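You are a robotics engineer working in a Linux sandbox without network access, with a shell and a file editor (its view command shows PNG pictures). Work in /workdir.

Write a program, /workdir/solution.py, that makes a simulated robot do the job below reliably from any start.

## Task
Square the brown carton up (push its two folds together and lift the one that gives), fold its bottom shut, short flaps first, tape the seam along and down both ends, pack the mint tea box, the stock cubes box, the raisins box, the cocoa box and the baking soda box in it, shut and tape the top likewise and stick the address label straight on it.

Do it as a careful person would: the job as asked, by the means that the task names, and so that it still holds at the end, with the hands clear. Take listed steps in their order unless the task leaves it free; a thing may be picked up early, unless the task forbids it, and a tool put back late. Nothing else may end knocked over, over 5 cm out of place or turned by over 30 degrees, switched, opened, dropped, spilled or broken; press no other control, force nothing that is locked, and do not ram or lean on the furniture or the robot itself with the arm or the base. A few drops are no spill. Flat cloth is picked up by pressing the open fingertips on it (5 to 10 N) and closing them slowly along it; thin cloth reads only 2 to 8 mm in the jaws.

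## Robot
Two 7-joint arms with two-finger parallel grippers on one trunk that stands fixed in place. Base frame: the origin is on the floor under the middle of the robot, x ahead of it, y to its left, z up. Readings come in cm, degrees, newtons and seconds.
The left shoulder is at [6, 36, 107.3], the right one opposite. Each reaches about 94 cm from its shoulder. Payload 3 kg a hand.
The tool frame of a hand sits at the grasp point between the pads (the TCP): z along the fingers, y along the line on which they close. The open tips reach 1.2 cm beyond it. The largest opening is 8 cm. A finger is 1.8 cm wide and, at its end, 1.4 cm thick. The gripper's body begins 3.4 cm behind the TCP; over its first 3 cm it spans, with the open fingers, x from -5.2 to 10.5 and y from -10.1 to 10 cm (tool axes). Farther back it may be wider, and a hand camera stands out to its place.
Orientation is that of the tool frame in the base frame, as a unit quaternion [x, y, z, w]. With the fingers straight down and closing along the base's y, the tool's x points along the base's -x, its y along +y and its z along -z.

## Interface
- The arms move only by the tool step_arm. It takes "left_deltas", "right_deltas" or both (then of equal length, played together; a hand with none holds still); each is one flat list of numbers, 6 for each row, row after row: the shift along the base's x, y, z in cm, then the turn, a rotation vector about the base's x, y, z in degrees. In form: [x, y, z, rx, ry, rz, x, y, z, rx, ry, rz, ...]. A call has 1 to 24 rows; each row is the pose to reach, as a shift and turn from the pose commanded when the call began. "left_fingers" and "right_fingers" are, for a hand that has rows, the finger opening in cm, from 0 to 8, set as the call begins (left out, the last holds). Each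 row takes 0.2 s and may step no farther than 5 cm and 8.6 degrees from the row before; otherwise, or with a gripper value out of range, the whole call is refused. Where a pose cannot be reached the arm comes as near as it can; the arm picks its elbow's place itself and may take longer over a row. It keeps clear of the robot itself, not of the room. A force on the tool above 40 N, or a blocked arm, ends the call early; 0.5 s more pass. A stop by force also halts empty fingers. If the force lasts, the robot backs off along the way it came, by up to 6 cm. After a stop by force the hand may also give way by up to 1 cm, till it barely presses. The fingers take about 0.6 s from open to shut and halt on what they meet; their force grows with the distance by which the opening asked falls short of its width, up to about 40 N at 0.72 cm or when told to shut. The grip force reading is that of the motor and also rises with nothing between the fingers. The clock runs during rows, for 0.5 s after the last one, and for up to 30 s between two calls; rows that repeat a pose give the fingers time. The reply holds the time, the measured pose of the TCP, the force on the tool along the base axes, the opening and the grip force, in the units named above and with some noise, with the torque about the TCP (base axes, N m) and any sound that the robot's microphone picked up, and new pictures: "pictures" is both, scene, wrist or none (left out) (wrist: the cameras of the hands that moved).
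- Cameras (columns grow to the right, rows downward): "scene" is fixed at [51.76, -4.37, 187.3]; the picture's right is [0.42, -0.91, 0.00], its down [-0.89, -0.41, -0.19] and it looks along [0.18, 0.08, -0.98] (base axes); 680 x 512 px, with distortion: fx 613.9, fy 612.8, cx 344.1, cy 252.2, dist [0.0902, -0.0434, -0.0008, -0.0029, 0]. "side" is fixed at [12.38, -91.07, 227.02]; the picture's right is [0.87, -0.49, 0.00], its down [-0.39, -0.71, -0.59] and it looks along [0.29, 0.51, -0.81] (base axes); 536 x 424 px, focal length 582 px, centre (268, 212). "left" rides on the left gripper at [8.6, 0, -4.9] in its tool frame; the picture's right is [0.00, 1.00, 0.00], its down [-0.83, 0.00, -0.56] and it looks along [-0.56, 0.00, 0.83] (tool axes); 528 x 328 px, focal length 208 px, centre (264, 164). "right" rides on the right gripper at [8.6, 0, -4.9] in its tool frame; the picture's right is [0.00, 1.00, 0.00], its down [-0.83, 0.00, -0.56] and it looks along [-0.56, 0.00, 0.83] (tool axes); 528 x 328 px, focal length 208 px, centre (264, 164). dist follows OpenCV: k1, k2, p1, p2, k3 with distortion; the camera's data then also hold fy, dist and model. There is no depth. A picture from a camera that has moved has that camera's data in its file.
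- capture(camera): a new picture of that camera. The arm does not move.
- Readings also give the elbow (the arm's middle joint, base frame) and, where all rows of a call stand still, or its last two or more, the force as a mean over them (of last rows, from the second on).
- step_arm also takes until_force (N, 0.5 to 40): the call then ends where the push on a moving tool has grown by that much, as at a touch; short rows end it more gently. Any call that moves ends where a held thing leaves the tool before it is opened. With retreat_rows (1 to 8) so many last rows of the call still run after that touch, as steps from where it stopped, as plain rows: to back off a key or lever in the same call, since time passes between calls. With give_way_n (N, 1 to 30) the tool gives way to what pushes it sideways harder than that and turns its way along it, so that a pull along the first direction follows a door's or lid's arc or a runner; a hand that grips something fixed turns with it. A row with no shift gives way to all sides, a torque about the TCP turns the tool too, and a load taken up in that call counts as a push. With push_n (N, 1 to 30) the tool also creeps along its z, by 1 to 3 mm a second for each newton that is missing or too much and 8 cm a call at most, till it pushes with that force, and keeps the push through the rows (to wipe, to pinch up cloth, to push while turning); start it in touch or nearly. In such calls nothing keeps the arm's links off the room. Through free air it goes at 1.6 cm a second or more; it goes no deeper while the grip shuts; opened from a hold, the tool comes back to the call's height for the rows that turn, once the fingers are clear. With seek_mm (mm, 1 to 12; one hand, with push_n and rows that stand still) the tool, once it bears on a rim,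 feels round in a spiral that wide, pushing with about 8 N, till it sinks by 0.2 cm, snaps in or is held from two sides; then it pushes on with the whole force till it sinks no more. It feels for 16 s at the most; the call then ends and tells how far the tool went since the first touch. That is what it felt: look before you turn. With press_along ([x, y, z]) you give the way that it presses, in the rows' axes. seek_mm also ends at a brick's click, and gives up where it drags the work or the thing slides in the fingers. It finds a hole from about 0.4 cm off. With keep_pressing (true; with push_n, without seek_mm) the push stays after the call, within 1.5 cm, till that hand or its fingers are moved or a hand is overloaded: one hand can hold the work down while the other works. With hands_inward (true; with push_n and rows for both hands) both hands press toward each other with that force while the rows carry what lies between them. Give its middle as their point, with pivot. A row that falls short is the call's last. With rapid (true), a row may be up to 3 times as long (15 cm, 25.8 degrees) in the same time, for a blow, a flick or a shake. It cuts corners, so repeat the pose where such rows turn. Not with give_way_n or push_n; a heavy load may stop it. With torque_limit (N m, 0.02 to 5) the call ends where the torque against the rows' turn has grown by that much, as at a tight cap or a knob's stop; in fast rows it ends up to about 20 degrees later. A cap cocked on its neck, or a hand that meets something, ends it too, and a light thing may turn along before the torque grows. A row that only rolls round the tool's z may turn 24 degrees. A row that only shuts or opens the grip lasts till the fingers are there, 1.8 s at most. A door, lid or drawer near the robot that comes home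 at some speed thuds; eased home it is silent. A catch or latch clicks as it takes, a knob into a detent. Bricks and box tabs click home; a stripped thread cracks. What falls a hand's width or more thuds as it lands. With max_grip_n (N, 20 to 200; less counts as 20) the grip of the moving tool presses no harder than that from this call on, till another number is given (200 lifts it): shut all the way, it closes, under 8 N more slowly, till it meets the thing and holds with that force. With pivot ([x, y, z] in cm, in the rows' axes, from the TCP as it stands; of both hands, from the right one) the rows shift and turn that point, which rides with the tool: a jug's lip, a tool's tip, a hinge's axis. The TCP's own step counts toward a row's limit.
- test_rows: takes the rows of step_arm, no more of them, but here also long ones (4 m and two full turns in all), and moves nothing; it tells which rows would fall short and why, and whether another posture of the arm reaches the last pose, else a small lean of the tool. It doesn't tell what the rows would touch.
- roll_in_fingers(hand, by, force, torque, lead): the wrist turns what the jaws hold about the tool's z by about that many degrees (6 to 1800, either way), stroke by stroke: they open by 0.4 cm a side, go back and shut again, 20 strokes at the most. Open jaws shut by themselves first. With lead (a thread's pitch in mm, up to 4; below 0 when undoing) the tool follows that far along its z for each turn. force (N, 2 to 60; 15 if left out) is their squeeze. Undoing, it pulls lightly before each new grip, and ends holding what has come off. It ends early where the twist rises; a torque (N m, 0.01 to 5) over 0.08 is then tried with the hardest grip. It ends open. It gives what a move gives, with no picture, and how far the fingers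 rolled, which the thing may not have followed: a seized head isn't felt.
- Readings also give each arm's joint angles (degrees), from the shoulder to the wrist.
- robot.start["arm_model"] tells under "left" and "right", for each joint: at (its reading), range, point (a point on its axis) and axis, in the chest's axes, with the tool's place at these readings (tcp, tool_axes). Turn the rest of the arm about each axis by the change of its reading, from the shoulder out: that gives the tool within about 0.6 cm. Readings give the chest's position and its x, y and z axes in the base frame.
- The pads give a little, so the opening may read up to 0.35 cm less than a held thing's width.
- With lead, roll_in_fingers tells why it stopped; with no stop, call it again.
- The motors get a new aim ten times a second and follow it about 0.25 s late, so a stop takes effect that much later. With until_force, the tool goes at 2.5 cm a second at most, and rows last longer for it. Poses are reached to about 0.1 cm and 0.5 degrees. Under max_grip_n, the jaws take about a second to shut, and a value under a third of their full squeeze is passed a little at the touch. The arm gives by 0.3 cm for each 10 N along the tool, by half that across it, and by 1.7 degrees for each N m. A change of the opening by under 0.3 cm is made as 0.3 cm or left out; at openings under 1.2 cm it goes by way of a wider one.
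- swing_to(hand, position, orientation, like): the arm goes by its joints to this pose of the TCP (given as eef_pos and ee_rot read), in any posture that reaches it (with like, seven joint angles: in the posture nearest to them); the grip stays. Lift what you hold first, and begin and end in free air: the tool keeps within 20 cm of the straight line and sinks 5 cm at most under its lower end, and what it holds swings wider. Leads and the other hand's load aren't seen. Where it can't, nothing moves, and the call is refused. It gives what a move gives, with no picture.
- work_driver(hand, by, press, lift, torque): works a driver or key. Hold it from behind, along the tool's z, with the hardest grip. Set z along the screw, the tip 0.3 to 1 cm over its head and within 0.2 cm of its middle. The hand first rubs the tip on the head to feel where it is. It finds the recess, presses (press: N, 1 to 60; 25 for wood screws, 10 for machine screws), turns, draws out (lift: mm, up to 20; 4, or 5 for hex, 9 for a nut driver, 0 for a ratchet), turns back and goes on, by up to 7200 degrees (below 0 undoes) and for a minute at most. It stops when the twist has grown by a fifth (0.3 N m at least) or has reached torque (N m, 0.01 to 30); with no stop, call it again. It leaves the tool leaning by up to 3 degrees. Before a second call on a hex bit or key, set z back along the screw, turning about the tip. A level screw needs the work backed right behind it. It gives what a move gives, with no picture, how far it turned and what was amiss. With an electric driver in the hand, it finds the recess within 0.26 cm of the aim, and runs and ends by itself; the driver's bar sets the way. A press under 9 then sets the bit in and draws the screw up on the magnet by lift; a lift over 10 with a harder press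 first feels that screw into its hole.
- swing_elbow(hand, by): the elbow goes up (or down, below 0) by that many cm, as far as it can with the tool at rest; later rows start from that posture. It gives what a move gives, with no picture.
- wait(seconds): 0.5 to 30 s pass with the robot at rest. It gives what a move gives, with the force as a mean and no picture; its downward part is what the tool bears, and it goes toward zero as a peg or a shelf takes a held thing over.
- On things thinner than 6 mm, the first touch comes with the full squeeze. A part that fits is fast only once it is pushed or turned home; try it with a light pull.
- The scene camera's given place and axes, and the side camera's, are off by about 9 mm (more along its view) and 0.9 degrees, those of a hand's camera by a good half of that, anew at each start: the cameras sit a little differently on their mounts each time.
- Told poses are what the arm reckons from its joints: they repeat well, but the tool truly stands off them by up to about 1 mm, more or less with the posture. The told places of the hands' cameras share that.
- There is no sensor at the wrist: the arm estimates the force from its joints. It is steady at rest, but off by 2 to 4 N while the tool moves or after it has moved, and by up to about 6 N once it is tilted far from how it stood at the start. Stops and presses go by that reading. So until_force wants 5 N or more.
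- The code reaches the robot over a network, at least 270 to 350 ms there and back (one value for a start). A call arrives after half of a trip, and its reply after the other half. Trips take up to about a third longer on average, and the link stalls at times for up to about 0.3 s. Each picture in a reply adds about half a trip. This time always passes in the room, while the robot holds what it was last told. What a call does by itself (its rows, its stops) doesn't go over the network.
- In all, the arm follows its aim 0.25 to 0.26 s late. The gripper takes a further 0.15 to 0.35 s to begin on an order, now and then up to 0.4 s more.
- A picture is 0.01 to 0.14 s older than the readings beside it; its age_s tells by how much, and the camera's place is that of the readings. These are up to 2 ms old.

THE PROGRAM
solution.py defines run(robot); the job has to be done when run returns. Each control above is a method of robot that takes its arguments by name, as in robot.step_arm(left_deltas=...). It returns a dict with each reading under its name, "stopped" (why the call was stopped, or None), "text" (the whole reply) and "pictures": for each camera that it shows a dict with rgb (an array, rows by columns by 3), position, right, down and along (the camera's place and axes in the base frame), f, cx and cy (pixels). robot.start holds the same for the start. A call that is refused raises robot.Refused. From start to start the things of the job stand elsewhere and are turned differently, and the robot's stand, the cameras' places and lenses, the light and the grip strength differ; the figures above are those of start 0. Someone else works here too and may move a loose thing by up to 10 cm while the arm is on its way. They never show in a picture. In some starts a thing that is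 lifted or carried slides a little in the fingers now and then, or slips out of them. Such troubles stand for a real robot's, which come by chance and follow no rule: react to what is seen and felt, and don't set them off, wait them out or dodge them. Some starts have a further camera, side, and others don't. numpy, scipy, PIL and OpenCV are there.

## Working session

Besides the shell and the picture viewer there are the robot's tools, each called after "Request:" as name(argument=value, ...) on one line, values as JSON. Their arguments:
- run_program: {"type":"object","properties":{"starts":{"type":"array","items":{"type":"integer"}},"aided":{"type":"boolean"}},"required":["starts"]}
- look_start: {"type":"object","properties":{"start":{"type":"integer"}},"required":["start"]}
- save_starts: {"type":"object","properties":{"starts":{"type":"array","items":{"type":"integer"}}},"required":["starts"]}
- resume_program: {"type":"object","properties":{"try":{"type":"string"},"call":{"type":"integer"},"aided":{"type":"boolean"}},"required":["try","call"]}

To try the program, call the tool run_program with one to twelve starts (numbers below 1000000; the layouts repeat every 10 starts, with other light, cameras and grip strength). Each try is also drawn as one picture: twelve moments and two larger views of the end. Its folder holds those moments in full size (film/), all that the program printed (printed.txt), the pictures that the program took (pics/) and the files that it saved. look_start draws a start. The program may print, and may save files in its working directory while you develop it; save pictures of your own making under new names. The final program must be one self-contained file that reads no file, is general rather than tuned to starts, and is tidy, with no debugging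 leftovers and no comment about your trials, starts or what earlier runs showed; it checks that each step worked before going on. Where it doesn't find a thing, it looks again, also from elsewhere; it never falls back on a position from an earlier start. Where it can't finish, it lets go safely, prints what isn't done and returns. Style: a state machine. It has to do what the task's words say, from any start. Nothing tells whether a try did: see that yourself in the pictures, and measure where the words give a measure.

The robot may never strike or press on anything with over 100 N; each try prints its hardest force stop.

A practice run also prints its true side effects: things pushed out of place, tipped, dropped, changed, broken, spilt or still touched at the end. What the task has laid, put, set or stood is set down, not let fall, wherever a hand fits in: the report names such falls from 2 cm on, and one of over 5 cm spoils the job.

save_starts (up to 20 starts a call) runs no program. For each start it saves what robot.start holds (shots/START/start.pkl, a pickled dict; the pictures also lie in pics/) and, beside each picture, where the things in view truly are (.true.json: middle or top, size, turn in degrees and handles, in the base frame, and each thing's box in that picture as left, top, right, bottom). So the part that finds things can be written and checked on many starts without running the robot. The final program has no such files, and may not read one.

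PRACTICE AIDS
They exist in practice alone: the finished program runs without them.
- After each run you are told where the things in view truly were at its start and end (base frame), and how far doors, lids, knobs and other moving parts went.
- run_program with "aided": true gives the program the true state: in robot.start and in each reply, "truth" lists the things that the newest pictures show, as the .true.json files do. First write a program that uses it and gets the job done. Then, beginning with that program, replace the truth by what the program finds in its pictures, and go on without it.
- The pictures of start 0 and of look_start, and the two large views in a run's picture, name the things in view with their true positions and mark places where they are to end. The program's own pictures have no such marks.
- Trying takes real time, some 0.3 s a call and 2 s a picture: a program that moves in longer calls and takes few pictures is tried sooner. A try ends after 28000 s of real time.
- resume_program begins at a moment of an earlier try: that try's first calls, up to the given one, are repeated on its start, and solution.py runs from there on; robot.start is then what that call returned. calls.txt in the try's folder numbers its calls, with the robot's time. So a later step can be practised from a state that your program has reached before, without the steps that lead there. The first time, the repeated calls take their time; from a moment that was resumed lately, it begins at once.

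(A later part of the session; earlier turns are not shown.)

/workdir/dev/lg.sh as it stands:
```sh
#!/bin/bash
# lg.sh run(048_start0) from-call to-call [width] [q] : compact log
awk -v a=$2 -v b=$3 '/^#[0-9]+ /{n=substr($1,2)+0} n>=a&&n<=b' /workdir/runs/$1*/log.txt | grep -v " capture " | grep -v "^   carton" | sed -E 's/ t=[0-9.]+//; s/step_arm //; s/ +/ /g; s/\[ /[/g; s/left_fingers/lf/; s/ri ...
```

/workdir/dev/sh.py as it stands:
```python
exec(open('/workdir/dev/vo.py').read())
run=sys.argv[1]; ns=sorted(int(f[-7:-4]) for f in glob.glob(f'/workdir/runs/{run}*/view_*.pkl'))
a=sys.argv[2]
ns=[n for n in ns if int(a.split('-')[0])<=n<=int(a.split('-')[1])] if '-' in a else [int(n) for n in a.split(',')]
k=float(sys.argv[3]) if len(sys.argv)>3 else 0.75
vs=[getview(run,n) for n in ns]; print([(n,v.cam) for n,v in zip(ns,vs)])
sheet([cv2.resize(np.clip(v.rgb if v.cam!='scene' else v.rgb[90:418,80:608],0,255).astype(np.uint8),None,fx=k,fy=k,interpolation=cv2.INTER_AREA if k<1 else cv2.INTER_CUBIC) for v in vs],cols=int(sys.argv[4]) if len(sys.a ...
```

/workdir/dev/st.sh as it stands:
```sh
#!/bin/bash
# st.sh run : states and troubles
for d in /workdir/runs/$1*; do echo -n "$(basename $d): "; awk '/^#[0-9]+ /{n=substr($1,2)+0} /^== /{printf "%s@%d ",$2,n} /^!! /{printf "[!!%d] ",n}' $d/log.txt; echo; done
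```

Request:
run_program(starts=[90,91,92,93,94,95,96,97,98,99])

```text
start 90: the program ran to its end; ended at 1167 s after 514 calls; force stops 0; side effects: none; picture: runs/107_start90/film.png
truly, at the start (base frame, cm): brown carton middle [72.5, 9.3, 74.2], turned -103.0 degrees; mint tea box middle [76.3, 29.6, 76.0], turned 160.0 degrees; brown carton inside top [68.2, 10.3, 81.8], turned -103.0 degrees; stock cubes box middle [65.1, 37.7, 75.3], turned 131.0 degrees; raisins box middle [93.8, 38.0, 75.6], turned -46.0 degrees; cocoa box middle [76.9, 38.8, 76.0], turned 24.0 degrees; baking soda box middle [88.9, 29.0, 75.5], turned 17.0 degrees; address label middle [62.3, -39.7, 81.5], turned -101.0 degrees; brown carton back bottom flap middle [60.5, -3.4, 75.1], turned to 0.0 degrees (shut 90.0, open 0.0); brown carton back wall middle [69.1, -5.4, 75.1], turned to 178.0 degrees (shut 90.0, open 0.0); brown carton front bottom flap middle [63.8, 11.2, 74.2], turned to 0.0 degrees (shut 90.0, open 0.0); brown carton left bottom flap middle [65.0, 14.6, 74.8], turned to 0.0 degrees (shut 90.0, open 0.0)
truly, at the end (base frame, cm): brown carton middle [67.6, 6.6, 79.2], turned -12.0 degrees; mint tea box middle [67.2, 2.9, 76.4], turned -102.0 degrees; brown carton inside top [66.0, -0.9, 74.8], turned -12.0 degrees; stock cubes box middle [65.6, -4.8, 75.6], turned -103.0 degrees; raisins box middle [65.7, -5.0, 78.5], turned 78.0 degrees; cocoa box middle [67.2, 2.8, 80.3], turned 78.0 degrees; baking soda box middle [65.6, -5.1, 81.6], turned -102.0 degrees; address label middle [67.2, 2.3, 84.5], turned -102.0 degrees; label feeder middle [64.8, -40.1, 77.7], turned -101.0 degrees
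truly, parts that move: brown carton back bottom flap turns from 90 (shut) to 0 (open) degrees: 0 at the start, -2.3 to 90.4 on the way, 90 at the end; brown carton back wall turns from 90 (shut) to 0 (open) degrees: 178 at the start, 45 to 178 on the way, 92.5 at the end; brown carton front bottom flap turns from 90 (shut) to 0 (open) degrees: 0 at the start, -1.4 to 90.3 on the way, 90 at the end; brown carton left bottom flap turns from 90 (shut) to 0 (open) degrees: 0 at the start, 0 to 156 on the way, 91 at the end; brown carton back top flap turns from 90 (shut) to 0 (open) degrees: 0 at the start, -84.3 to 90.3 on the way, 90.2 at the end; brown carton left wall turns from 90 (shut) to 0 (open) degrees: 2 at the start, 2 to 135 on the way, 87.5 at the end; brown carton front top flap turns from 90 (shut) to 0 (open) degrees: 0 at the start, -83.5 to 90.4 on the way, 90.3 at the end; brown carton right wall turns from 90 (shut) to 0 (open) degrees: 2 at the start, 2 to 135 on the way, 87.5 at the end
pack: a move ended early: stopped in row 6 (left hand): the held thing left the tool; the commanded pose is now the measured one
pack: the fingers do not get round the stock cubes box
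pack: a move ended early: stopped in row 4 (left hand): the held thing left the tool; the commanded pose is now the measured one
The carton is packed, taped and labelled.

start 91: the program ran to its end; ended at 665 s after 255 calls; force stops 0; side effects: none; picture: runs/107_start91/film.png
truly, at the start (base frame, cm): mint tea box middle [83.2, 30.3, 76.0], turned 168.0 degrees; brown carton inside top [66.5, 15.5, 81.8], turned -90.0 degrees; stock cubes box middle [59.7, 45.1, 75.3], turned 111.0 degrees; raisins box middle [69.4, 36.4, 75.6], turned 167.0 degrees; cocoa box middle [82.6, 39.1, 76.0], turned 175.0 degrees; baking soda box middle [89.3, 21.3, 75.5], turned -49.0 degrees; address label middle [74.1, -33.5, 81.5], turned -95.0 degrees; brown carton left bottom flap middle [62.5, 19.0, 74.8], turned to 0.0 degrees (shut 90.0, open 0.0); brown carton back bottom flap middle [62.1, 0.5, 75.1], turned to 0.0 degrees (shut 90.0, open 0.0); brown carton right bottom flap middle [62.5, -3.0, 74.4], turned to -0.0 degrees (shut 90.0, open 0.0); brown carton front bottom flap middle [62.1, 15.5, 74.2], turned to 0.0 degrees (shut 90.0, open 0.0); brown carton left wall middle [71.0, 19.0, 74.8], turned to 2.0 degrees (shut 90.0, open 0.0); brown carton back wall middle [71.0, 0.5, 75.1], turned to 178.0 degrees (shut 90.0, open 0.0); brown carton right wall middle [71.0, -3.0, 74.4], turned to 2.0 degrees (shut 90.0, open 0.0)
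truly, at the end (base frame, cm): brown carton middle [63.4, 11.1, 86.6], turned 173.0 degrees; mint tea box middle [71.3, 45.0, 76.0], turned 180.0 degrees; brown carton inside top [62.5, 3.4, 91.1], turned 173.0 degrees; stock cubes box middle [59.7, 45.1, 75.3], turned 111.0 degrees; raisins box middle [69.4, 36.4, 75.6], turned 167.0 degrees; cocoa box middle [82.6, 39.1, 76.0], turned 175.0 degrees; baking soda box middle [89.3, 21.3, 75.5], turned -49.0 degrees; address label middle [74.1, -33.5, 81.5], turned -95.0 degrees; brown carton right wall middle [51.1, 4.8, 86.6], turned to 87.4 degrees (shut 90.0, open 0.0); brown carton right bottom flap middle [54.9, 4.2, 91.1], turned to 92.9 degrees (shut 90.0, open 0.0); brown carton front bottom flap middle [63.0, 7.3, 91.7], turned to 90.4 degrees (shut 90.0, open 0.0); yellow ramekin middle [61.0, -48.0, 75.6], turned -90.0 degrees; brown carton right top flap middle [51.1, 4.8, 78.2], turned to -0.0 degrees (shut 90.0, open 0.0); brown carton back wall middle [61.0, -4.1, 86.6], turned to 92.6 degrees (shut 90.0, open 0.0); brown carton back bottom flap middle [61.4, -0.3, 91.7], turned to 90.4 degrees (shut 90.0, open 0.0); drawer peg middle [59.0, -61.9, 78.9], turned -90.0 degrees
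truly, parts that move: brown carton left bottom flap turns from 90 (shut) to 0 (open) degrees: 0 at the start, 0 to 152.9 on the way, 92.2 at the end; brown carton back bottom flap turns from 90 (shut) to 0 (open) degrees: 0 at the start, -2.2 to 90.4 on the way, 90.4 at the end; brown carton right bottom flap turns from 90 (shut) to 0 (open) degrees: -0 at the start, -0 to 153.9 on the way, 92.9 at the end; brown carton front bottom flap turns from 90 (shut) to 0 (open) degrees: 0 at the start, -1.4 to 90.4 on the way, 90.4 at the end; brown carton left wall turns from 90 (shut) to 0 (open) degrees: 2 at the start, 2 to 135 on the way, 87.4 at the end; brown carton back wall turns from 90 (shut) to 0 (open) degrees: 178 at the start, 45 to 178 on the way, 92.6 at the end; brown carton right wall turns from 90 (shut) to 0 (open) degrees: 2 at the start, 2 to 135 on the way, 87.4 at the end; brown carton left top flap turns from 90 (shut) to 0 (open) degrees: 0 at the start, 0 to 0 on the way, 0 at the end
return_gun: a move ended early: stopped in row 3 (right hand): the held thing left the tool; the commanded pose is now the measured one
take_gun: the fingers do not get round the tape gun
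take_gun: the fingers do not get round the tape gun
take_gun: the fingers do not get round the tape gun
take_gun: the fingers do not get round the tape gun
take_gun: the fingers do not get round the tape gun
take_gun: the fingers do not get round the tape gun
take_gun: the fingers do not get round the tape gun
Not done: tape its bottom; pack the boxes; fold its top shut; tape its top; stick the label on

start 92: the program ran to its end; ended at 1110 s after 485 calls; force stops 0; side effects: none; picture: runs/107_start92/film.png
truly, at the start (base frame, cm): brown carton middle [67.9, -2.0, 74.2], turned -70.0 degrees; mint tea box middle [75.6, 26.7, 76.0], turned -86.0 degrees; brown carton inside top [63.7, -3.5, 81.8], turned -70.0 degrees; stock cubes box middle [63.5, 16.4, 75.3], turned -5.0 degrees; raisins box middle [65.0, 30.9, 75.6], turned 44.0 degrees; cocoa box middle [92.5, 30.8, 76.0], turned 11.0 degrees; baking soda box middle [88.5, 19.9, 75.5], turned 106.0 degrees; address label middle [65.4, -49.0, 81.5], turned -90.0 degrees; brown carton back bottom flap middle [64.6, -19.1, 75.1], turned to 0.0 degrees (shut 90.0, open 0.0); brown carton front bottom flap middle [59.5, -5.0, 74.2], turned to 0.0 degrees (shut 90.0, open 0.0); brown carton back wall middle [73.0, -16.1, 75.1], turned to 178.0 degrees (shut 90.0, open 0.0); brown carton left bottom flap middle [58.7, -1.6, 74.8], turned to 0.0 degrees (shut 90.0, open 0.0); brown carton left wall middle [66.7, 1.3, 74.8], turned to 2.0 degrees (shut 90.0, open 0.0); green tape gun middle [78.1, -33.3, 76.9], turned -2.0 degrees; label feeder middle [68.0, -49.0, 77.7], turned -90.0 degrees; brown carton back top flap middle [81.3, -13.0, 75.1], turned to 0.0 degrees (shut 90.0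, open 0.0)
truly, at the end (base frame, cm): brown carton middle [67.6, 6.5, 79.2], turned -12.0 degrees; mint tea box middle [67.0, 2.9, 76.3], turned 78.0 degrees; brown carton inside top [65.9, -1.0, 74.8], turned -12.0 degrees; stock cubes box middle [65.4, -4.8, 75.6], turned 77.0 degrees; raisins box middle [65.4, -5.0, 78.5], turned 78.0 degrees; cocoa box middle [67.3, 2.8, 80.3], turned 77.0 degrees; baking soda box middle [65.4, -5.1, 81.6], turned 78.0 degrees; address label middle [67.0, 2.2, 84.5], turned -102.0 degrees
truly, parts that move: brown carton back bottom flap turns from 90 (shut) to 0 (open) degrees: 0 at the start, -2.4 to 90.4 on the way, 90 at the end; brown carton front bottom flap turns from 90 (shut) to 0 (open) degrees: 0 at the start, -1.4 to 90.4 on the way, 90 at the end; brown carton back wall turns from 90 (shut) to 0 (open) degrees: 178 at the start, 45 to 178 on the way, 92.5 at the end; brown carton left bottom flap turns from 90 (shut) to 0 (open) degrees: 0 at the start, 0 to 153.5 on the way, 89.7 at the end; brown carton left wall turns from 90 (shut) to 0 (open) degrees: 2 at the start, 2 to 135 on the way, 87.5 at the end; brown carton back top flap turns from 90 (shut) to 0 (open) degrees: 0 at the start, -83.7 to 90.4 on the way, 90.2 at the end; brown carton left top flap turns from 90 (shut) to 0 (open) degrees: 0 at the start, -38.9 to 155.8 on the way, 94.1 at the end; brown carton right bottom flap turns from 90 (shut) to 0 (open) degrees: -0 at the start, -0 to 155 on the way, 90.3 at the end
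pack: a move ended early: stopped in row 3 (left hand): the held thing left the tool; the commanded pose is now the measured one
recover: the raisins has left the fingers
The carton is packed, taped and labelled.

start 93: the program ran to its end; ended at 842 s after 385 calls; force stops 0; side effects: none; picture: runs/107_start93/film.png
truly, at the start (base frame, cm): brown carton middle [71.0, 20.5, 74.2], turned -90.0 degrees; mint tea box middle [57.7, 35.3, 76.0], turned -165.0 degrees; brown carton inside top [66.5, 20.5, 81.8], turned -90.0 degrees; stock cubes box middle [62.7, 50.3, 75.3], turned -129.0 degrees; raisins box middle [88.7, 26.0, 75.6], turned -89.0 degrees; cocoa box middle [69.6, 39.8, 76.0], turned -124.0 degrees; baking soda box middle [84.0, 48.5, 75.5], turned -159.0 degrees; address label middle [61.5, -28.0, 81.5], turned -90.0 degrees; brown carton back bottom flap middle [62.1, 5.5, 75.1], turned to 0.0 degrees (shut 90.0, open 0.0); brown carton back wall middle [71.0, 5.5, 75.1], turned to 178.0 degrees (shut 90.0, open 0.0); green tape gun middle [72.9, -14.5, 76.9], turned 0.0 degrees; label feeder middle [64.1, -28.0, 77.7], turned -90.0 degrees; brown carton front bottom flap middle [62.1, 20.5, 74.2], turned to 0.0 degrees (shut 90.0, open 0.0); brown carton back top flap middle [79.9, 5.5, 75.1], turned to 0.0 degrees (shut 90.0, open 0.0); brown carton left bottom flap middle [62.5, 24.0, 74.8], turned to 0.0 degrees (shut 90.0, open 0.0); brown carton left wall middle [71.0, 24.0, 74.8], turned to 2.0 degrees (shut 90.0, open 0.0)
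truly, at the end (base frame, cm): brown carton middle [59.8, 6.1, 79.2], turned -9.0 degrees; mint tea box middle [59.4, 2.4, 76.4], turned -99.0 degrees; brown carton inside top [58.6, -1.5, 74.8], turned -9.0 degrees; stock cubes box middle [58.4, -5.4, 75.6], turned -99.0 degrees; raisins box middle [58.3, -5.5, 78.5], turned -99.0 degrees; cocoa box middle [60.6, 14.2, 76.0], turned -146.0 degrees; baking soda box middle [84.0, 48.5, 75.5], turned -159.0 degrees; address label middle [61.5, -28.0, 81.5], turned -90.0 degrees; brown carton back top flap middle [57.7, -11.9, 86.9], turned to -46.5 degrees (shut 90.0, open 0.0); brown carton front top flap middle [60.2, 9.2, 86.5], turned to -55.4 degrees (shut 90.0, open 0.0); brown carton left top flap middle [46.7, 0.3, 87.5], turned to -18.6 degrees (shut 90.0, open 0.0); label feeder middle [64.1, -28.0, 77.7], turned -90.0 degrees; yellow ramekin middle [61.0, -43.0, 75.6], turned -90.0 degrees; drawer peg middle [59.0, -56.9, 78.9], turned -90.0 degrees; brown carton back wall middle [58.1, -9.2, 79.2], turned to 92.6 degrees (shut 90.0, open 0.0); drawer peg middle [59.0, -61.1, 78.9], turned -90.0 degrees
truly, parts that move: brown carton back bottom flap turns from 90 (shut) to 0 (open) degrees: 0 at the start, -2.3 to 90.4 on the way, 90 at the end; brown carton back wall turns from 90 (shut) to 0 (open) degrees: 178 at the start, 45 to 178 on the way, 92.6 at the end; brown carton front bottom flap turns from 90 (shut) to 0 (open) degrees: 0 at the start, -1.4 to 90.3 on the way, 90.2 at the end; brown carton back top flap turns from 90 (shut) to 0 (open) degrees: 0 at the start, -83.5 to 1.4 on the way, -46.5 at the end; brown carton left bottom flap turns from 90 (shut) to 0 (open) degrees: 0 at the start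, 0 to 150.6 on the way, 89.9 at the end; brown carton left wall turns from 90 (shut) to 0 (open) degrees: 2 at the start, 2 to 135 on the way, 87.4 at the end; brown carton right wall turns from 90 (shut) to 0 (open) degrees: 2 at the start, 2 to 135 on the way, 87.4 at the end; brown carton right bottom flap turns from 90 (shut) to 0 (open) degrees: -0 at the start, -0 to 158.4 on the way, 91.6 at the end
pack: a move ended early: stopped in row 9 (left hand): the held thing left the tool; the commanded pose is now the measured one
pack: a move ended early: stopped in row 7 (left hand): the held thing left the tool; the commanded pose is now the measured one
pack: a move ended early: stopped in row 4 (left hand): the held thing left the tool; the commanded pose is now the measured one
pack: a move ended early: stopped in row 17 (left hand): the held thing left the tool; the commanded pose is now the measured one
pack: the cocoa box cannot be reached
pack: the cocoa box cannot be reached
pack: the cocoa box cannot be reached
pack: the cocoa box cannot be reached
pack: the cocoa box cannot be reached
Not done: pack the boxes; fold its top shut; tape its top; stick the label on

start 94: the program ran to its end; ended at 1014 s after 453 calls; force stops 0; side effects: none; picture: runs/107_start94/film.png
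truly, at the start (base frame, cm): brown carton middle [65.6, 15.8, 74.2], turned -94.0 degrees; mint tea box middle [86.2, 22.9, 76.0], turned 31.0 degrees; brown carton inside top [61.2, 16.1, 81.8], turned -94.0 degrees; stock cubes box middle [67.4, 44.1, 75.3], turned -78.0 degrees; raisins box middle [84.2, 9.3, 75.6], turned 16.0 degrees; cocoa box middle [78.7, 45.8, 76.0], turned -113.0 degrees; baking soda box middle [91.5, 34.9, 75.5], turned -95.0 degrees; address label middle [61.5, -33.0, 81.5], turned -90.0 degrees; brown carton back bottom flap middle [55.6, 1.5, 75.1], turned to 0.0 degrees (shut 90.0, open 0.0); brown carton back wall middle [64.5, 0.8, 75.1], turned to 178.0 degrees (shut 90.0, open 0.0); brown carton left bottom flap middle [57.4, 19.9, 74.8], turned to 0.0 degrees (shut 90.0, open 0.0); brown carton back top flap middle [73.4, 0.2, 75.1], turned to 0.0 degrees (shut 90.0, open 0.0); brown carton front bottom flap middle [56.8, 16.5, 74.2], turned to 0.0 degrees (shut 90.0, open 0.0); green tape gun middle [72.9, -19.5, 76.9], turned 0.0 degrees; label feeder middle [64.1, -33.0, 77.7], turned -90.0 degrees; brown carton left wall middle [65.9, 19.3, 74.8], turned to 2.0 degrees (shut 90.0, open 0.0)
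truly, at the end (base frame, cm): brown carton middle [63.6, 8.9, 79.2], turned -6.0 degrees; mint tea box middle [63.4, 5.2, 76.3], turned 84.0 degrees; stock cubes box middle [62.6, -2.5, 75.6], turned 83.0 degrees; raisins box middle [62.7, -2.6, 78.5], turned 83.0 degrees; cocoa box middle [63.6, 5.2, 80.3], turned -96.0 degrees; baking soda box middle [62.6, -2.7, 81.6], turned 84.0 degrees; address label middle [63.2, 4.5, 84.5], turned -96.0 degrees; label feeder middle [64.1, -33.0, 77.7], turned -90.0 degrees; yellow ramekin middle [61.0, -48.0, 75.6], turned -90.0 degrees; brown carton left top flap middle [55.7, 2.2, 83.7], turned to 93.7 degrees (shut 90.0, open 0.0); brown carton left wall middle [51.9, 2.5, 79.2], turned to 87.5 degrees (shut 90.0, open 0.0); drawer peg middle [59.0, -61.9, 78.9], turned -90.0 degrees
truly, parts that move: brown carton back bottom flap turns from 90 (shut) to 0 (open) degrees: 0 at the start, -2.5 to 90.4 on the way, 90 at the end; brown carton back wall turns from 90 (shut) to 0 (open) degrees: 178 at the start, 45 to 178 on the way, 92.5 at the end; brown carton left bottom flap turns from 90 (shut) to 0 (open) degrees: 0 at the start, 0 to 151.6 on the way, 89.7 at the end; brown carton back top flap turns from 90 (shut) to 0 (open) degrees: 0 at the start, -85 to 90.4 on the way, 90.3 at the end; brown carton front bottom flap turns from 90 (shut) to 0 (open) degrees: 0 at the start, -1.4 to 90.4 on the way, 90 at the end; brown carton left wall turns from 90 (shut) to 0 (open) degrees: 2 at the start, 2 to 135 on the way, 87.5 at the end; brown carton right wall turns from 90 (shut) to 0 (open) degrees: 2 at the start, 2 to 135 on the way, 87.5 at the end; brown carton right bottom flap turns from 90 (shut) to 0 (open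) degrees: -0 at the start, -0 to 155.4 on the way, 90.7 at the end
The carton is packed, taped and labelled.

start 95: the program ran to its end; ended at 1131 s after 516 calls; force stops 1, the hardest at 40 N; side effects: none; picture: runs/107_start95/film.png
truly, at the start (base frame, cm): brown carton middle [71.0, 10.5, 74.2], turned -90.0 degrees; mint tea box middle [62.8, 29.2, 76.0], turned 9.0 degrees; brown carton inside top [66.5, 10.5, 81.8], turned -90.0 degrees; stock cubes box middle [54.2, 34.7, 75.3], turned 86.0 degrees; raisins box middle [75.8, 28.9, 75.6], turned 68.0 degrees; cocoa box middle [81.0, 42.4, 76.0], turned 73.0 degrees; baking soda box middle [87.4, 31.5, 75.5], turned -64.0 degrees; address label middle [61.5, -38.0, 81.5], turned -90.0 degrees; brown carton back wall middle [71.0, -4.5, 75.1], turned to 178.0 degrees (shut 90.0, open 0.0); brown carton right bottom flap middle [62.5, -8.0, 74.4], turned to -0.0 degrees (shut 90.0, open 0.0); brown carton right wall middle [71.0, -8.0, 74.4], turned to 2.0 degrees (shut 90.0, open 0.0); brown carton back bottom flap middle [62.1, -4.5, 75.1], turned to 0.0 degrees (shut 90.0, open 0.0); green tape gun middle [72.9, -24.5, 76.9], turned 0.0 degrees; brown carton back top flap middle [79.9, -4.5, 75.1], turned to 0.0 degrees (shut 90.0, open 0.0); brown carton left bottom flap middle [62.5, 14.0, 74.8], turned to 0.0 degrees (shut 90.0, open 0.0); brown carton left wall middle [71.0, 14.0, 74.8], turned to 2.0 degrees (shut 90.0, open 0.0)
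truly, at the end (base frame, cm): brown carton middle [64.8, 6.6, 79.2], turned -12.0 degrees; mint tea box middle [64.5, 2.9, 76.3], turned -102.0 degrees; brown carton inside top [63.3, -0.9, 74.8], turned -12.0 degrees; stock cubes box middle [62.9, -4.7, 75.6], turned -102.0 degrees; raisins box middle [62.8, -5.0, 78.5], turned 78.0 degrees; cocoa box middle [64.4, 2.9, 80.3], turned 78.0 degrees; address label middle [63.6, 2.6, 84.5], turned -101.0 degrees; label feeder middle [64.0, -38.1, 77.7], turned -91.0 degrees; yellow ramekin middle [61.0, -53.0, 75.6], turned -90.0 degrees; brown carton left top flap middle [56.4, 0.7, 83.7], turned to 93.8 degrees (shut 90.0, open 0.0)
truly, parts that move: brown carton back wall turns from 90 (shut) to 0 (open) degrees: 178 at the start, 46.8 to 178 on the way, 92.5 at the end; brown carton right bottom flap turns from 90 (shut) to 0 (open) degrees: -0 at the start, -0 to 155.6 on the way, 90.7 at the end; brown carton right wall turns from 90 (shut) to 0 (open) degrees: 2 at the start, 2 to 133.2 on the way, 87.5 at the end; brown carton back bottom flap turns from 90 (shut) to 0 (open) degrees: 0 at the start, -2.3 to 90.4 on the way, 90 at the end; brown carton back top flap turns from 90 (shut) to 0 (open) degrees: 0 at the start, -84.5 to 90.4 on the way, 90.2 at the end; brown carton left bottom flap turns from 90 (shut) to 0 (open) degrees: 0 at the start, 0 to 151.7 on the way, 89.7 at the end; brown carton left wall turns from 90 (shut) to 0 (open) degrees: 2 at the start, 2 to 133.2 on the way, 87.5 at the end; brown carton front bottom flap turns from 90 (shut) to 0 (open) degrees: 0 at the start, -1.4 to 90.4 on the way, 90 at the end
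pack: a move ended early: stopped in row 21 (left hand): the held thing left the tool; the commanded pose is now the measured one
pack: a move ended early: stopped in row 3 (left hand): the held thing left the tool; the commanded pose is now the measured one
recover: the raisins has left the fingers
The carton is packed, taped and labelled.

start 96: the program ran to its end; ended at 1454 s after 598 calls; force stops 0; side effects: none; picture: runs/107_start96/film.png
truly, at the start (base frame, cm): brown carton middle [64.7, 11.6, 74.2], turned -82.0 degrees; mint tea box middle [60.7, 31.1, 76.0], turned 122.0 degrees; brown carton inside top [60.3, 11.0, 81.8], turned -82.0 degrees; stock cubes box middle [58.1, 41.6, 75.3], turned -165.0 degrees; raisins box middle [73.4, 32.3, 75.6], turned 95.0 degrees; cocoa box middle [70.2, 41.3, 76.0], turned -153.0 degrees; baking soda box middle [86.9, 29.4, 75.5], turned 37.0 degrees; address label middle [63.2, -39.3, 81.5], turned -84.0 degrees; brown carton back bottom flap middle [58.1, -4.5, 75.1], turned to 0.0 degrees (shut 90.0, open 0.0); brown carton back wall middle [66.9, -3.2, 75.1], turned to 178.0 degrees (shut 90.0, open 0.0); green tape gun middle [69.1, -23.8, 76.9], turned -1.0 degrees; brown carton back top flap middle [75.6, -1.9, 75.1], turned to 0.0 degrees (shut 90.0, open 0.0); brown carton left bottom flap middle [55.8, 13.9, 74.8], turned to 0.0 degrees (shut 90.0, open 0.0); brown carton front bottom flap middle [55.9, 10.4, 74.2], turned to 0.0 degrees (shut 90.0, open 0.0); label feeder middle [65.8, -39.1, 77.7], turned -84.0 degrees; brown carton left wall middle [64.2, 15.1, 74.8], turned to 2.0 degrees (shut 90.0, open 0.0)
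truly, at the end (base frame, cm): brown carton middle [64.0, 6.7, 79.2], turned -7.0 degrees; mint tea box middle [63.9, 3.0, 76.4], turned 83.0 degrees; brown carton inside top [63.1, -0.9, 74.8], turned -7.0 degrees; stock cubes box middle [62.9, -4.7, 75.6], turned 83.0 degrees; raisins box middle [62.9, -4.9, 78.5], turned -97.0 degrees; cocoa box middle [63.8, 3.0, 80.4], turned 83.0 degrees; baking soda box middle [62.9, -5.0, 81.6], turned -97.0 degrees; address label middle [63.4, 2.6, 84.5], turned -97.0 degrees; label feeder middle [65.8, -39.1, 77.7], turned -84.0 degrees; yellow ramekin middle [61.0, -53.0, 75.6], turned -90.0 degrees
truly, parts that move: brown carton back bottom flap turns from 90 (shut) to 0 (open) degrees: 0 at the start, -2.3 to 90.4 on the way, 90 at the end; brown carton back wall turns from 90 (shut) to 0 (open) degrees: 178 at the start, 46 to 178 on the way, 92.5 at the end; brown carton back top flap turns from 90 (shut) to 0 (open) degrees: 0 at the start, -84.7 to 90.4 on the way, 90.2 at the end; brown carton left bottom flap turns from 90 (shut) to 0 (open) degrees: 0 at the start, 0 to 154.2 on the way, 90 at the end; brown carton front bottom flap turns from 90 (shut) to 0 (open) degrees: 0 at the start, -1.4 to 90.4 on the way, 90 at the end; brown carton left wall turns from 90 (shut) to 0 (open) degrees: 2 at the start, 2 to 134 on the way, 87.5 at the end; brown carton right bottom flap turns from 90 (shut) to 0 (open) degrees: -0 at the start, -0 to 155.5 on the way, 90.7 at the end; brown carton right wall turns from 90 (shut) to 0 (open) degrees: 2 at the start, 2 to 134 on the way, 87.5 at the end
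start_tape: the gun has slid in the fingers
start_tape: the gun has slid in the fingers
start_tape: the gun has slid in the fingers
start_tape: the gun has slid in the fingers
The carton is packed, taped and labelled.

start 97: the program ran to its end; ended at 1018 s after 460 calls; force stops 0; side effects: none; picture: runs/107_start97/film.png
truly, at the start (base frame, cm): brown carton middle [68.4, 10.9, 74.2], turned -78.0 degrees; mint tea box middle [63.6, 31.1, 76.0], turned 95.0 degrees; brown carton inside top [64.0, 10.0, 81.8], turned -78.0 degrees; stock cubes box middle [92.8, 29.0, 75.3], turned 89.0 degrees; raisins box middle [77.1, 30.0, 75.6], turned 73.0 degrees; cocoa box middle [74.3, 39.8, 76.0], turned -95.0 degrees; baking soda box middle [92.9, 38.8, 75.5], turned -155.0 degrees; address label middle [66.5, -39.2, 81.5], turned -99.0 degrees; brown carton back bottom flap middle [62.7, -5.6, 75.1], turned to 0.0 degrees (shut 90.0, open 0.0); brown carton back wall middle [71.4, -3.8, 75.1], turned to 178.0 degrees (shut 90.0, open 0.0); green tape gun middle [78.5, -23.2, 76.9], turned -3.0 degrees; brown carton front bottom flap middle [59.7, 9.1, 74.2], turned to 0.0 degrees (shut 90.0, open 0.0); label feeder middle [69.1, -39.6, 77.7], turned -99.0 degrees; brown carton back top flap middle [80.1, -2.0, 75.1], turned to 0.0 degrees (shut 90.0, open 0.0); brown carton left bottom flap middle [59.3, 12.6, 74.8], turned to 0.0 degrees (shut 90.0, open 0.0); brown carton left wall middle [67.7, 14.3, 74.8], turned to 2.0 degrees (shut 90.0, open 0.0)
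truly, at the end (base frame, cm): brown carton middle [68.0, 5.7, 79.2], turned -8.0 degrees; mint tea box middle [67.8, 2.0, 76.3], turned 82.0 degrees; brown carton inside top [66.9, -1.9, 74.8], turned -8.0 degrees; stock cubes box middle [66.6, -5.8, 75.6], turned -98.0 degrees; raisins box middle [66.6, -6.0, 78.5], turned 82.0 degrees; cocoa box middle [67.9, 2.0, 80.3], turned -98.0 degrees; baking soda box middle [66.7, -6.1, 81.6], turned 82.0 degrees; address label middle [67.1, 1.8, 84.5], turned -98.0 degrees; label feeder middle [69.1, -39.6, 77.7], turned -99.0 degrees
truly, parts that move: brown carton back bottom flap turns from 90 (shut) to 0 (open) degrees: 0 at the start, -2.3 to 90.4 on the way, 90 at the end; brown carton back wall turns from 90 (shut) to 0 (open) degrees: 178 at the start, 45 to 178 on the way, 92.5 at the end; brown carton front bottom flap turns from 90 (shut) to 0 (open) degrees: 0 at the start, -1.5 to 90.4 on the way, 90 at the end; brown carton back top flap turns from 90 (shut) to 0 (open) degrees: 0 at the start, -84.1 to 90.3 on the way, 90.2 at the end; brown carton left bottom flap turns from 90 (shut) to 0 (open) degrees: 0 at the start, 0 to 156.5 on the way, 91.2 at the end; brown carton left wall turns from 90 (shut) to 0 (open) degrees: 2 at the start, 2 to 135 on the way, 87.5 at the end; brown carton right bottom flap turns from 90 (shut) to 0 (open) degrees: -0 at the start, -0 to 152.3 on the way, 89.7 at the end; brown carton right wall turns from 90 (shut) to 0 (open) degrees: 2 at the start, 2 to 135 on the way, 87.5 at the end
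The carton is packed, taped and labelled.

start 98: the program ran to its end; ended at 1083 s after 484 calls; force stops 0; side effects: none; picture: runs/107_start98/film.png
truly, at the start (base frame, cm): brown carton middle [71.0, 10.5, 74.2], turned -90.0 degrees; mint tea box middle [67.2, 27.9, 76.0], turned 135.0 degrees; brown carton inside top [66.6, 10.5, 81.8], turned -90.0 degrees; stock cubes box middle [90.6, 25.7, 75.3], turned 81.0 degrees; raisins box middle [58.2, 30.1, 75.6], turned -82.0 degrees; cocoa box middle [71.9, 39.6, 76.0], turned -143.0 degrees; baking soda box middle [55.1, 16.6, 75.5], turned 72.0 degrees; address label middle [66.9, -38.9, 81.5], turned -106.0 degrees; brown carton left bottom flap middle [62.5, 14.0, 74.8], turned to 0.0 degrees (shut 90.0, open 0.0); brown carton back bottom flap middle [62.1, -4.5, 75.1], turned to 0.0 degrees (shut 90.0, open 0.0); brown carton front bottom flap middle [62.1, 10.5, 74.2], turned to 0.0 degrees (shut 90.0, open 0.0); brown carton right bottom flap middle [62.5, -8.0, 74.4], turned to -0.0 degrees (shut 90.0, open 0.0); brown carton left wall middle [71.0, 14.0, 74.8], turned to 2.0 degrees (shut 90.0, open 0.0); brown carton back wall middle [71.0, -4.5, 75.1], turned to 178.0 degrees (shut 90.0, open 0.0)
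truly, at the end (base frame, cm): brown carton middle [66.4, 5.9, 79.2], turned -8.0 degrees; mint tea box middle [66.4, 2.1, 76.3], turned 82.0 degrees; brown carton inside top [65.4, -1.7, 74.8], turned -8.0 degrees; stock cubes box middle [65.1, -5.6, 75.6], turned 82.0 degrees; raisins box middle [65.1, -5.8, 78.5], turned 82.0 degrees; cocoa box middle [66.2, 2.1, 80.3], turned 82.0 degrees; baking soda box middle [65.0, -5.8, 81.6], turned 81.0 degrees; address label middle [65.5, 1.7, 84.5], turned -99.0 degrees; yellow ramekin middle [61.0, -53.0, 75.6], turned -90.0 degrees; label feeder middle [69.3, -39.6, 77.7], turned -106.0 degrees
truly, parts that move: brown carton left bottom flap turns from 90 (shut) to 0 (open) degrees: 0 at the start, 0 to 154.6 on the way, 90.3 at the end; brown carton back bottom flap turns from 90 (shut) to 0 (open) degrees: 0 at the start, -2.4 to 90.4 on the way, 90 at the end; brown carton front bottom flap turns from 90 (shut) to 0 (open) degrees: 0 at the start, -1.4 to 90.4 on the way, 90 at the end; brown carton right bottom flap turns from 90 (shut) to 0 (open) degrees: -0 at the start, -0 to 155.8 on the way, 90.9 at the end; brown carton left wall turns from 90 (shut) to 0 (open) degrees: 2 at the start, 2 to 135 on the way, 87.4 at the end; brown carton back wall turns from 90 (shut) to 0 (open) degrees: 178 at the start, 45 to 178 on the way, 92.6 at the end; brown carton right wall turns from 90 (shut) to 0 (open) degrees: 2 at the start, 2 to 135 on the way, 87.4 at the end; brown carton left top flap turns from 90 (shut) to 0 (open) degrees: 0 at the start, -37.8 to 156.9 on the way, 94.8 at the end
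start_tape: a move ended early: stopped in row 4 (right hand): the held thing left the tool; the commanded pose is now the measured one
pack: a move ended early: stopped in row 10 (left hand): the held thing left the tool; the commanded pose is now the measured one
The carton is packed, taped and labelled.

start 99: the program ran to its end; ended at 1107 s after 491 calls; force stops 0; side effects: none; picture: runs/107_start99/film.png
truly, at the start (base frame, cm): brown carton middle [71.0, 5.5, 74.2], turned -90.0 degrees; mint tea box middle [88.3, 26.6, 76.0], turned 0.0 degrees; brown carton inside top [66.5, 5.5, 81.8], turned -90.0 degrees; stock cubes box middle [63.3, 37.8, 75.3], turned -98.0 degrees; raisins box middle [73.5, 26.0, 75.6], turned -38.0 degrees; cocoa box middle [83.9, 36.7, 76.0], turned -64.0 degrees; baking soda box middle [89.7, 19.0, 75.5], turned -88.0 degrees; address label middle [61.5, -43.0, 81.5], turned -90.0 degrees; brown carton back bottom flap middle [62.1, -9.5, 75.1], turned to 0.0 degrees (shut 90.0, open 0.0); brown carton right bottom flap middle [62.5, -13.0, 74.4], turned to -0.0 degrees (shut 90.0, open 0.0); brown carton back wall middle [71.0, -9.5, 75.1], turned to 178.0 degrees (shut 90.0, open 0.0); brown carton right wall middle [71.0, -13.0, 74.4], turned to 2.0 degrees (shut 90.0, open 0.0); green tape gun middle [72.9, -29.5, 76.9], turned 0.0 degrees; brown carton front bottom flap middle [62.1, 5.5, 74.2], turned to 0.0 degrees (shut 90.0, open 0.0); brown carton back top flap middle [79.9, -9.5, 75.1], turned to 0.0 degrees (shut 90.0, open 0.0); brown carton left bottom flap middle [62.5, 9.0, 74.8], turned to 0.0 degrees (shut 90.0, open 0.0)
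truly, at the end (base frame, cm): brown carton middle [65.5, 5.9, 79.2], turned -9.0 degrees; mint tea box middle [65.2, 2.1, 76.3], turned 81.0 degrees; brown carton inside top [64.3, -1.6, 74.8], turned -9.0 degrees; raisins box middle [63.9, -5.6, 78.5], turned 81.0 degrees; cocoa box middle [65.2, 2.2, 80.3], turned 80.0 degrees; baking soda box middle [63.7, -5.8, 81.6], turned 80.0 degrees; address label middle [66.0, 1.8, 84.5], turned -100.0 degrees; label feeder middle [64.1, -43.0, 77.7], turned -90.0 degrees
truly, parts that move: brown carton back bottom flap turns from 90 (shut) to 0 (open) degrees: 0 at the start, -2.3 to 90.4 on the way, 90 at the end; brown carton right bottom flap turns from 90 (shut) to 0 (open) degrees: -0 at the start, -0 to 157.4 on the way, 91.8 at the end; brown carton back wall turns from 90 (shut) to 0 (open) degrees: 178 at the start, 45 to 178 on the way, 92.5 at the end; brown carton right wall turns from 90 (shut) to 0 (open) degrees: 2 at the start, 2 to 135 on the way, 87.4 at the end; brown carton front bottom flap turns from 90 (shut) to 0 (open) degrees: 0 at the start, -1.4 to 90.4 on the way, 90 at the end; brown carton back top flap turns from 90 (shut) to 0 (open) degrees: 0 at the start, -85.8 to 90.3 on the way, 90.2 at the end; brown carton left bottom flap turns from 90 (shut) to 0 (open) degrees: 0 at the start, 0 to 152.4 on the way, 89.7 at the end; brown carton left wall turns from 90 (shut) to 0 (open) degrees: 2 at the start, 2 to 135 on the way, 87.5 at the end
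pack: a move ended early: stopped in row 4 (left hand): the held thing left the tool; the commanded pose is now the measured one
The carton is packed, taped and labelled.
```

```bash
cd /workdir; dev/st.sh 107_start91 | cut -c1-600; dev/lg.sh 107_start91 150 200 170 | grep -v "fit " | head -60; python3 dev/sh.py 107_start91 160-195 0.7 3
```

```text
107_start91: survey@0 make_room@14 make_room@24 slide_flat@24 make_room@34 slide_flat@34 square_up@34 stand_up@51 fold_short_flaps@70 fold_long_flaps@80 take_gun@91 start_tape@99 tape_seam@114 end_tape@124 return_gun@135 [!!137] recover@137 find_gun@143 take_gun@149 [!!155] recover@155 find_gun@160 take_gun@166 [!!171] recover@171 find_gun@176 take_gun@182 [!!188] recover@188 find_gun@193 take_gun@199 [!!204] recover@204 find_gun@209 take_gun@215 [!!221] recover@221 find_gun@226 take_gun@232 [!!237] recover@237 find_gun@242 take_gun@248 [!!254] 
#150 |l p=[36.0 34.1 106.0] F=[0.7 1.8 -0.6] |r p=[36.1 -34.0 106.0] F=[1.0 2.5 0.2] 
#151 swing_to hand=right |r p=[35.9 -34.0 105.9] F=[0.8 1.6 -0.8] 
#152 rf=4.2 |r p=[67.7 -23.9 88.1] F=[-0.1 0.3 0.4] 
#154 |r p=[67.8 -24.1 80.6] F=[2.1 0.8 1.1] 
#155 until_force=10 |r p=[67.8 -24.1 78.0] F=[1.3 1.6 1.0] stopped in row 6 TOUCH
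!! the fingers do not get round the tape gun
== recover
#156 |l p=[36.0 34.0 106.] F=[-0.1 0.6 -0.3] |r p=[36.0 -34.0 106.1] F=[0.8 0.4 1.0] 
#157 |l p=[55.8 19.5 108.0] F=[0.2 0.5 -0.4] |r p=[51.8 -10.1 108.1] F=[0.4 0.5 -0.4] 
== find_gun
#161 |l p=[36.0 33.9 106.0] F=[0.5 -0.1 -0.3] |r p=[36.1 -34.0 106.1] F=[2.0 0.6 -0.9] 
#163 |r p=[71.2 -11.4 100.0] F=[2.0 1.4 -1.1] 
#165 |r p=[77.4 -24.5 97.2] F=[0.2 0.8 0.0] 
== take_gun
#167 |l p=[36.0 34.0 106.] F=[0.3 1.6 0.1] |r p=[36.0 -34.0 106.] F=[-0.4 1.0 0.6] 
#168 rf=4.2 |r p=[67.8 -23.9 88.1] F=[0.5 1.5 -1.6] 
#170 |r p=[67.8 -24.1 80.5] F=[1.9 1.9 -1.7] 
#171 until_force=10 |r p=[67.8 -24.1 78.1] F=[0.7 0.6 -0.7] stopped in row 6 TOUCH
!! the fingers do not get round the tape gun
== recover
#172 |l p=[36.0 34.0 106.] F=[0.8 2.0 -0.1] |r p=[36.1 -34.0 106.0] F=[1.2 2.0 -0.2] 
#173 |l p=[55.7 19.5 108.0] F=[0.6 2.2 0.3] |r p=[51.7 -10.0 108.0] F=[0.2 1.2 -1.0] 
== find_gun
#177 |l p=[35.9 34.0 106.0] F=[1.5 0.9 -0.8] |r p=[36.0 -33.9 106.0] F=[1.6 1.7 -0.6] 
#179 |r p=[71.2 -11.2 100.1] F=[0.0 0.1 -0.8] 
#181 |r p=[77.4 -24.4 97.1] F=[-0.4 1.5 -0.3] 
== take_gun
#183 |l p=[36.0 34.0 106.] F=[1.1 1.8 1.0] |r p=[36.0 -34.0 106.1] F=[0.2 2.5 -0.7] 
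#184 swing_to hand=right |r p=[36.0 -34.0 106.1] F=[-0.8 0.9 0.2] 
#185 rf=4.2 |r p=[67.8 -23.9 88.0] F=[1.1 1.7 0.0] 
#187 |r p=[67.8 -24.1 80.6] F=[2.2 0.4 -0.8] 
#188 until_force=10 |r p=[67.8 -24.1 78.1] F=[2.0 2.3 1.1] stopped in row 6 TOUCH
!! the fingers do not get round the tape gun
== recover
#189 |l p=[36.0 34.0 106.] F=[-0.1 1.7 -0.1] |r p=[36.0 -34.0 105.9] F=[0.3 2.0 -0.7] 
#190 |l p=[55.8 19.5 108.0] F=[0.3 1.9 -1.9] |r p=[51.8 -10.1 108.0] F=[1.2 1.1 0.7] 
== find_gun
#194 |l p=[36.0 34.1 105.9] F=[2.2 0.9 0.7] |r p=[35.9 -34.0 106.0] F=[1.6 1.1 -0.9] 
#196 |r p=[71.2 -11.3 100.0] F=[1.3 0.6 0.3] 
#198 |r p=[77.4 -24.4 97.0] F=[2.0 0.9 0.8] 
== take_gun
#200 |l p=[36.0 34.0 106.] F=[0.0 0.9 0.3] |r p=[36.0 -34.0 106.] F=[0.8 0.4 -0.4] 
[(160, 'scene'), (162, 'scene'), (164, 'right'), (166, 'right'), (169, 'right'), (174, 'left'), (175, 'right'), (176, 'scene'), (178, 'scene'), (180, 'right'), (182, 'right'), (186, 'right'), (191, 'left'), (192, 'right'), (193, 'scene'), (195, 'scene')]
```

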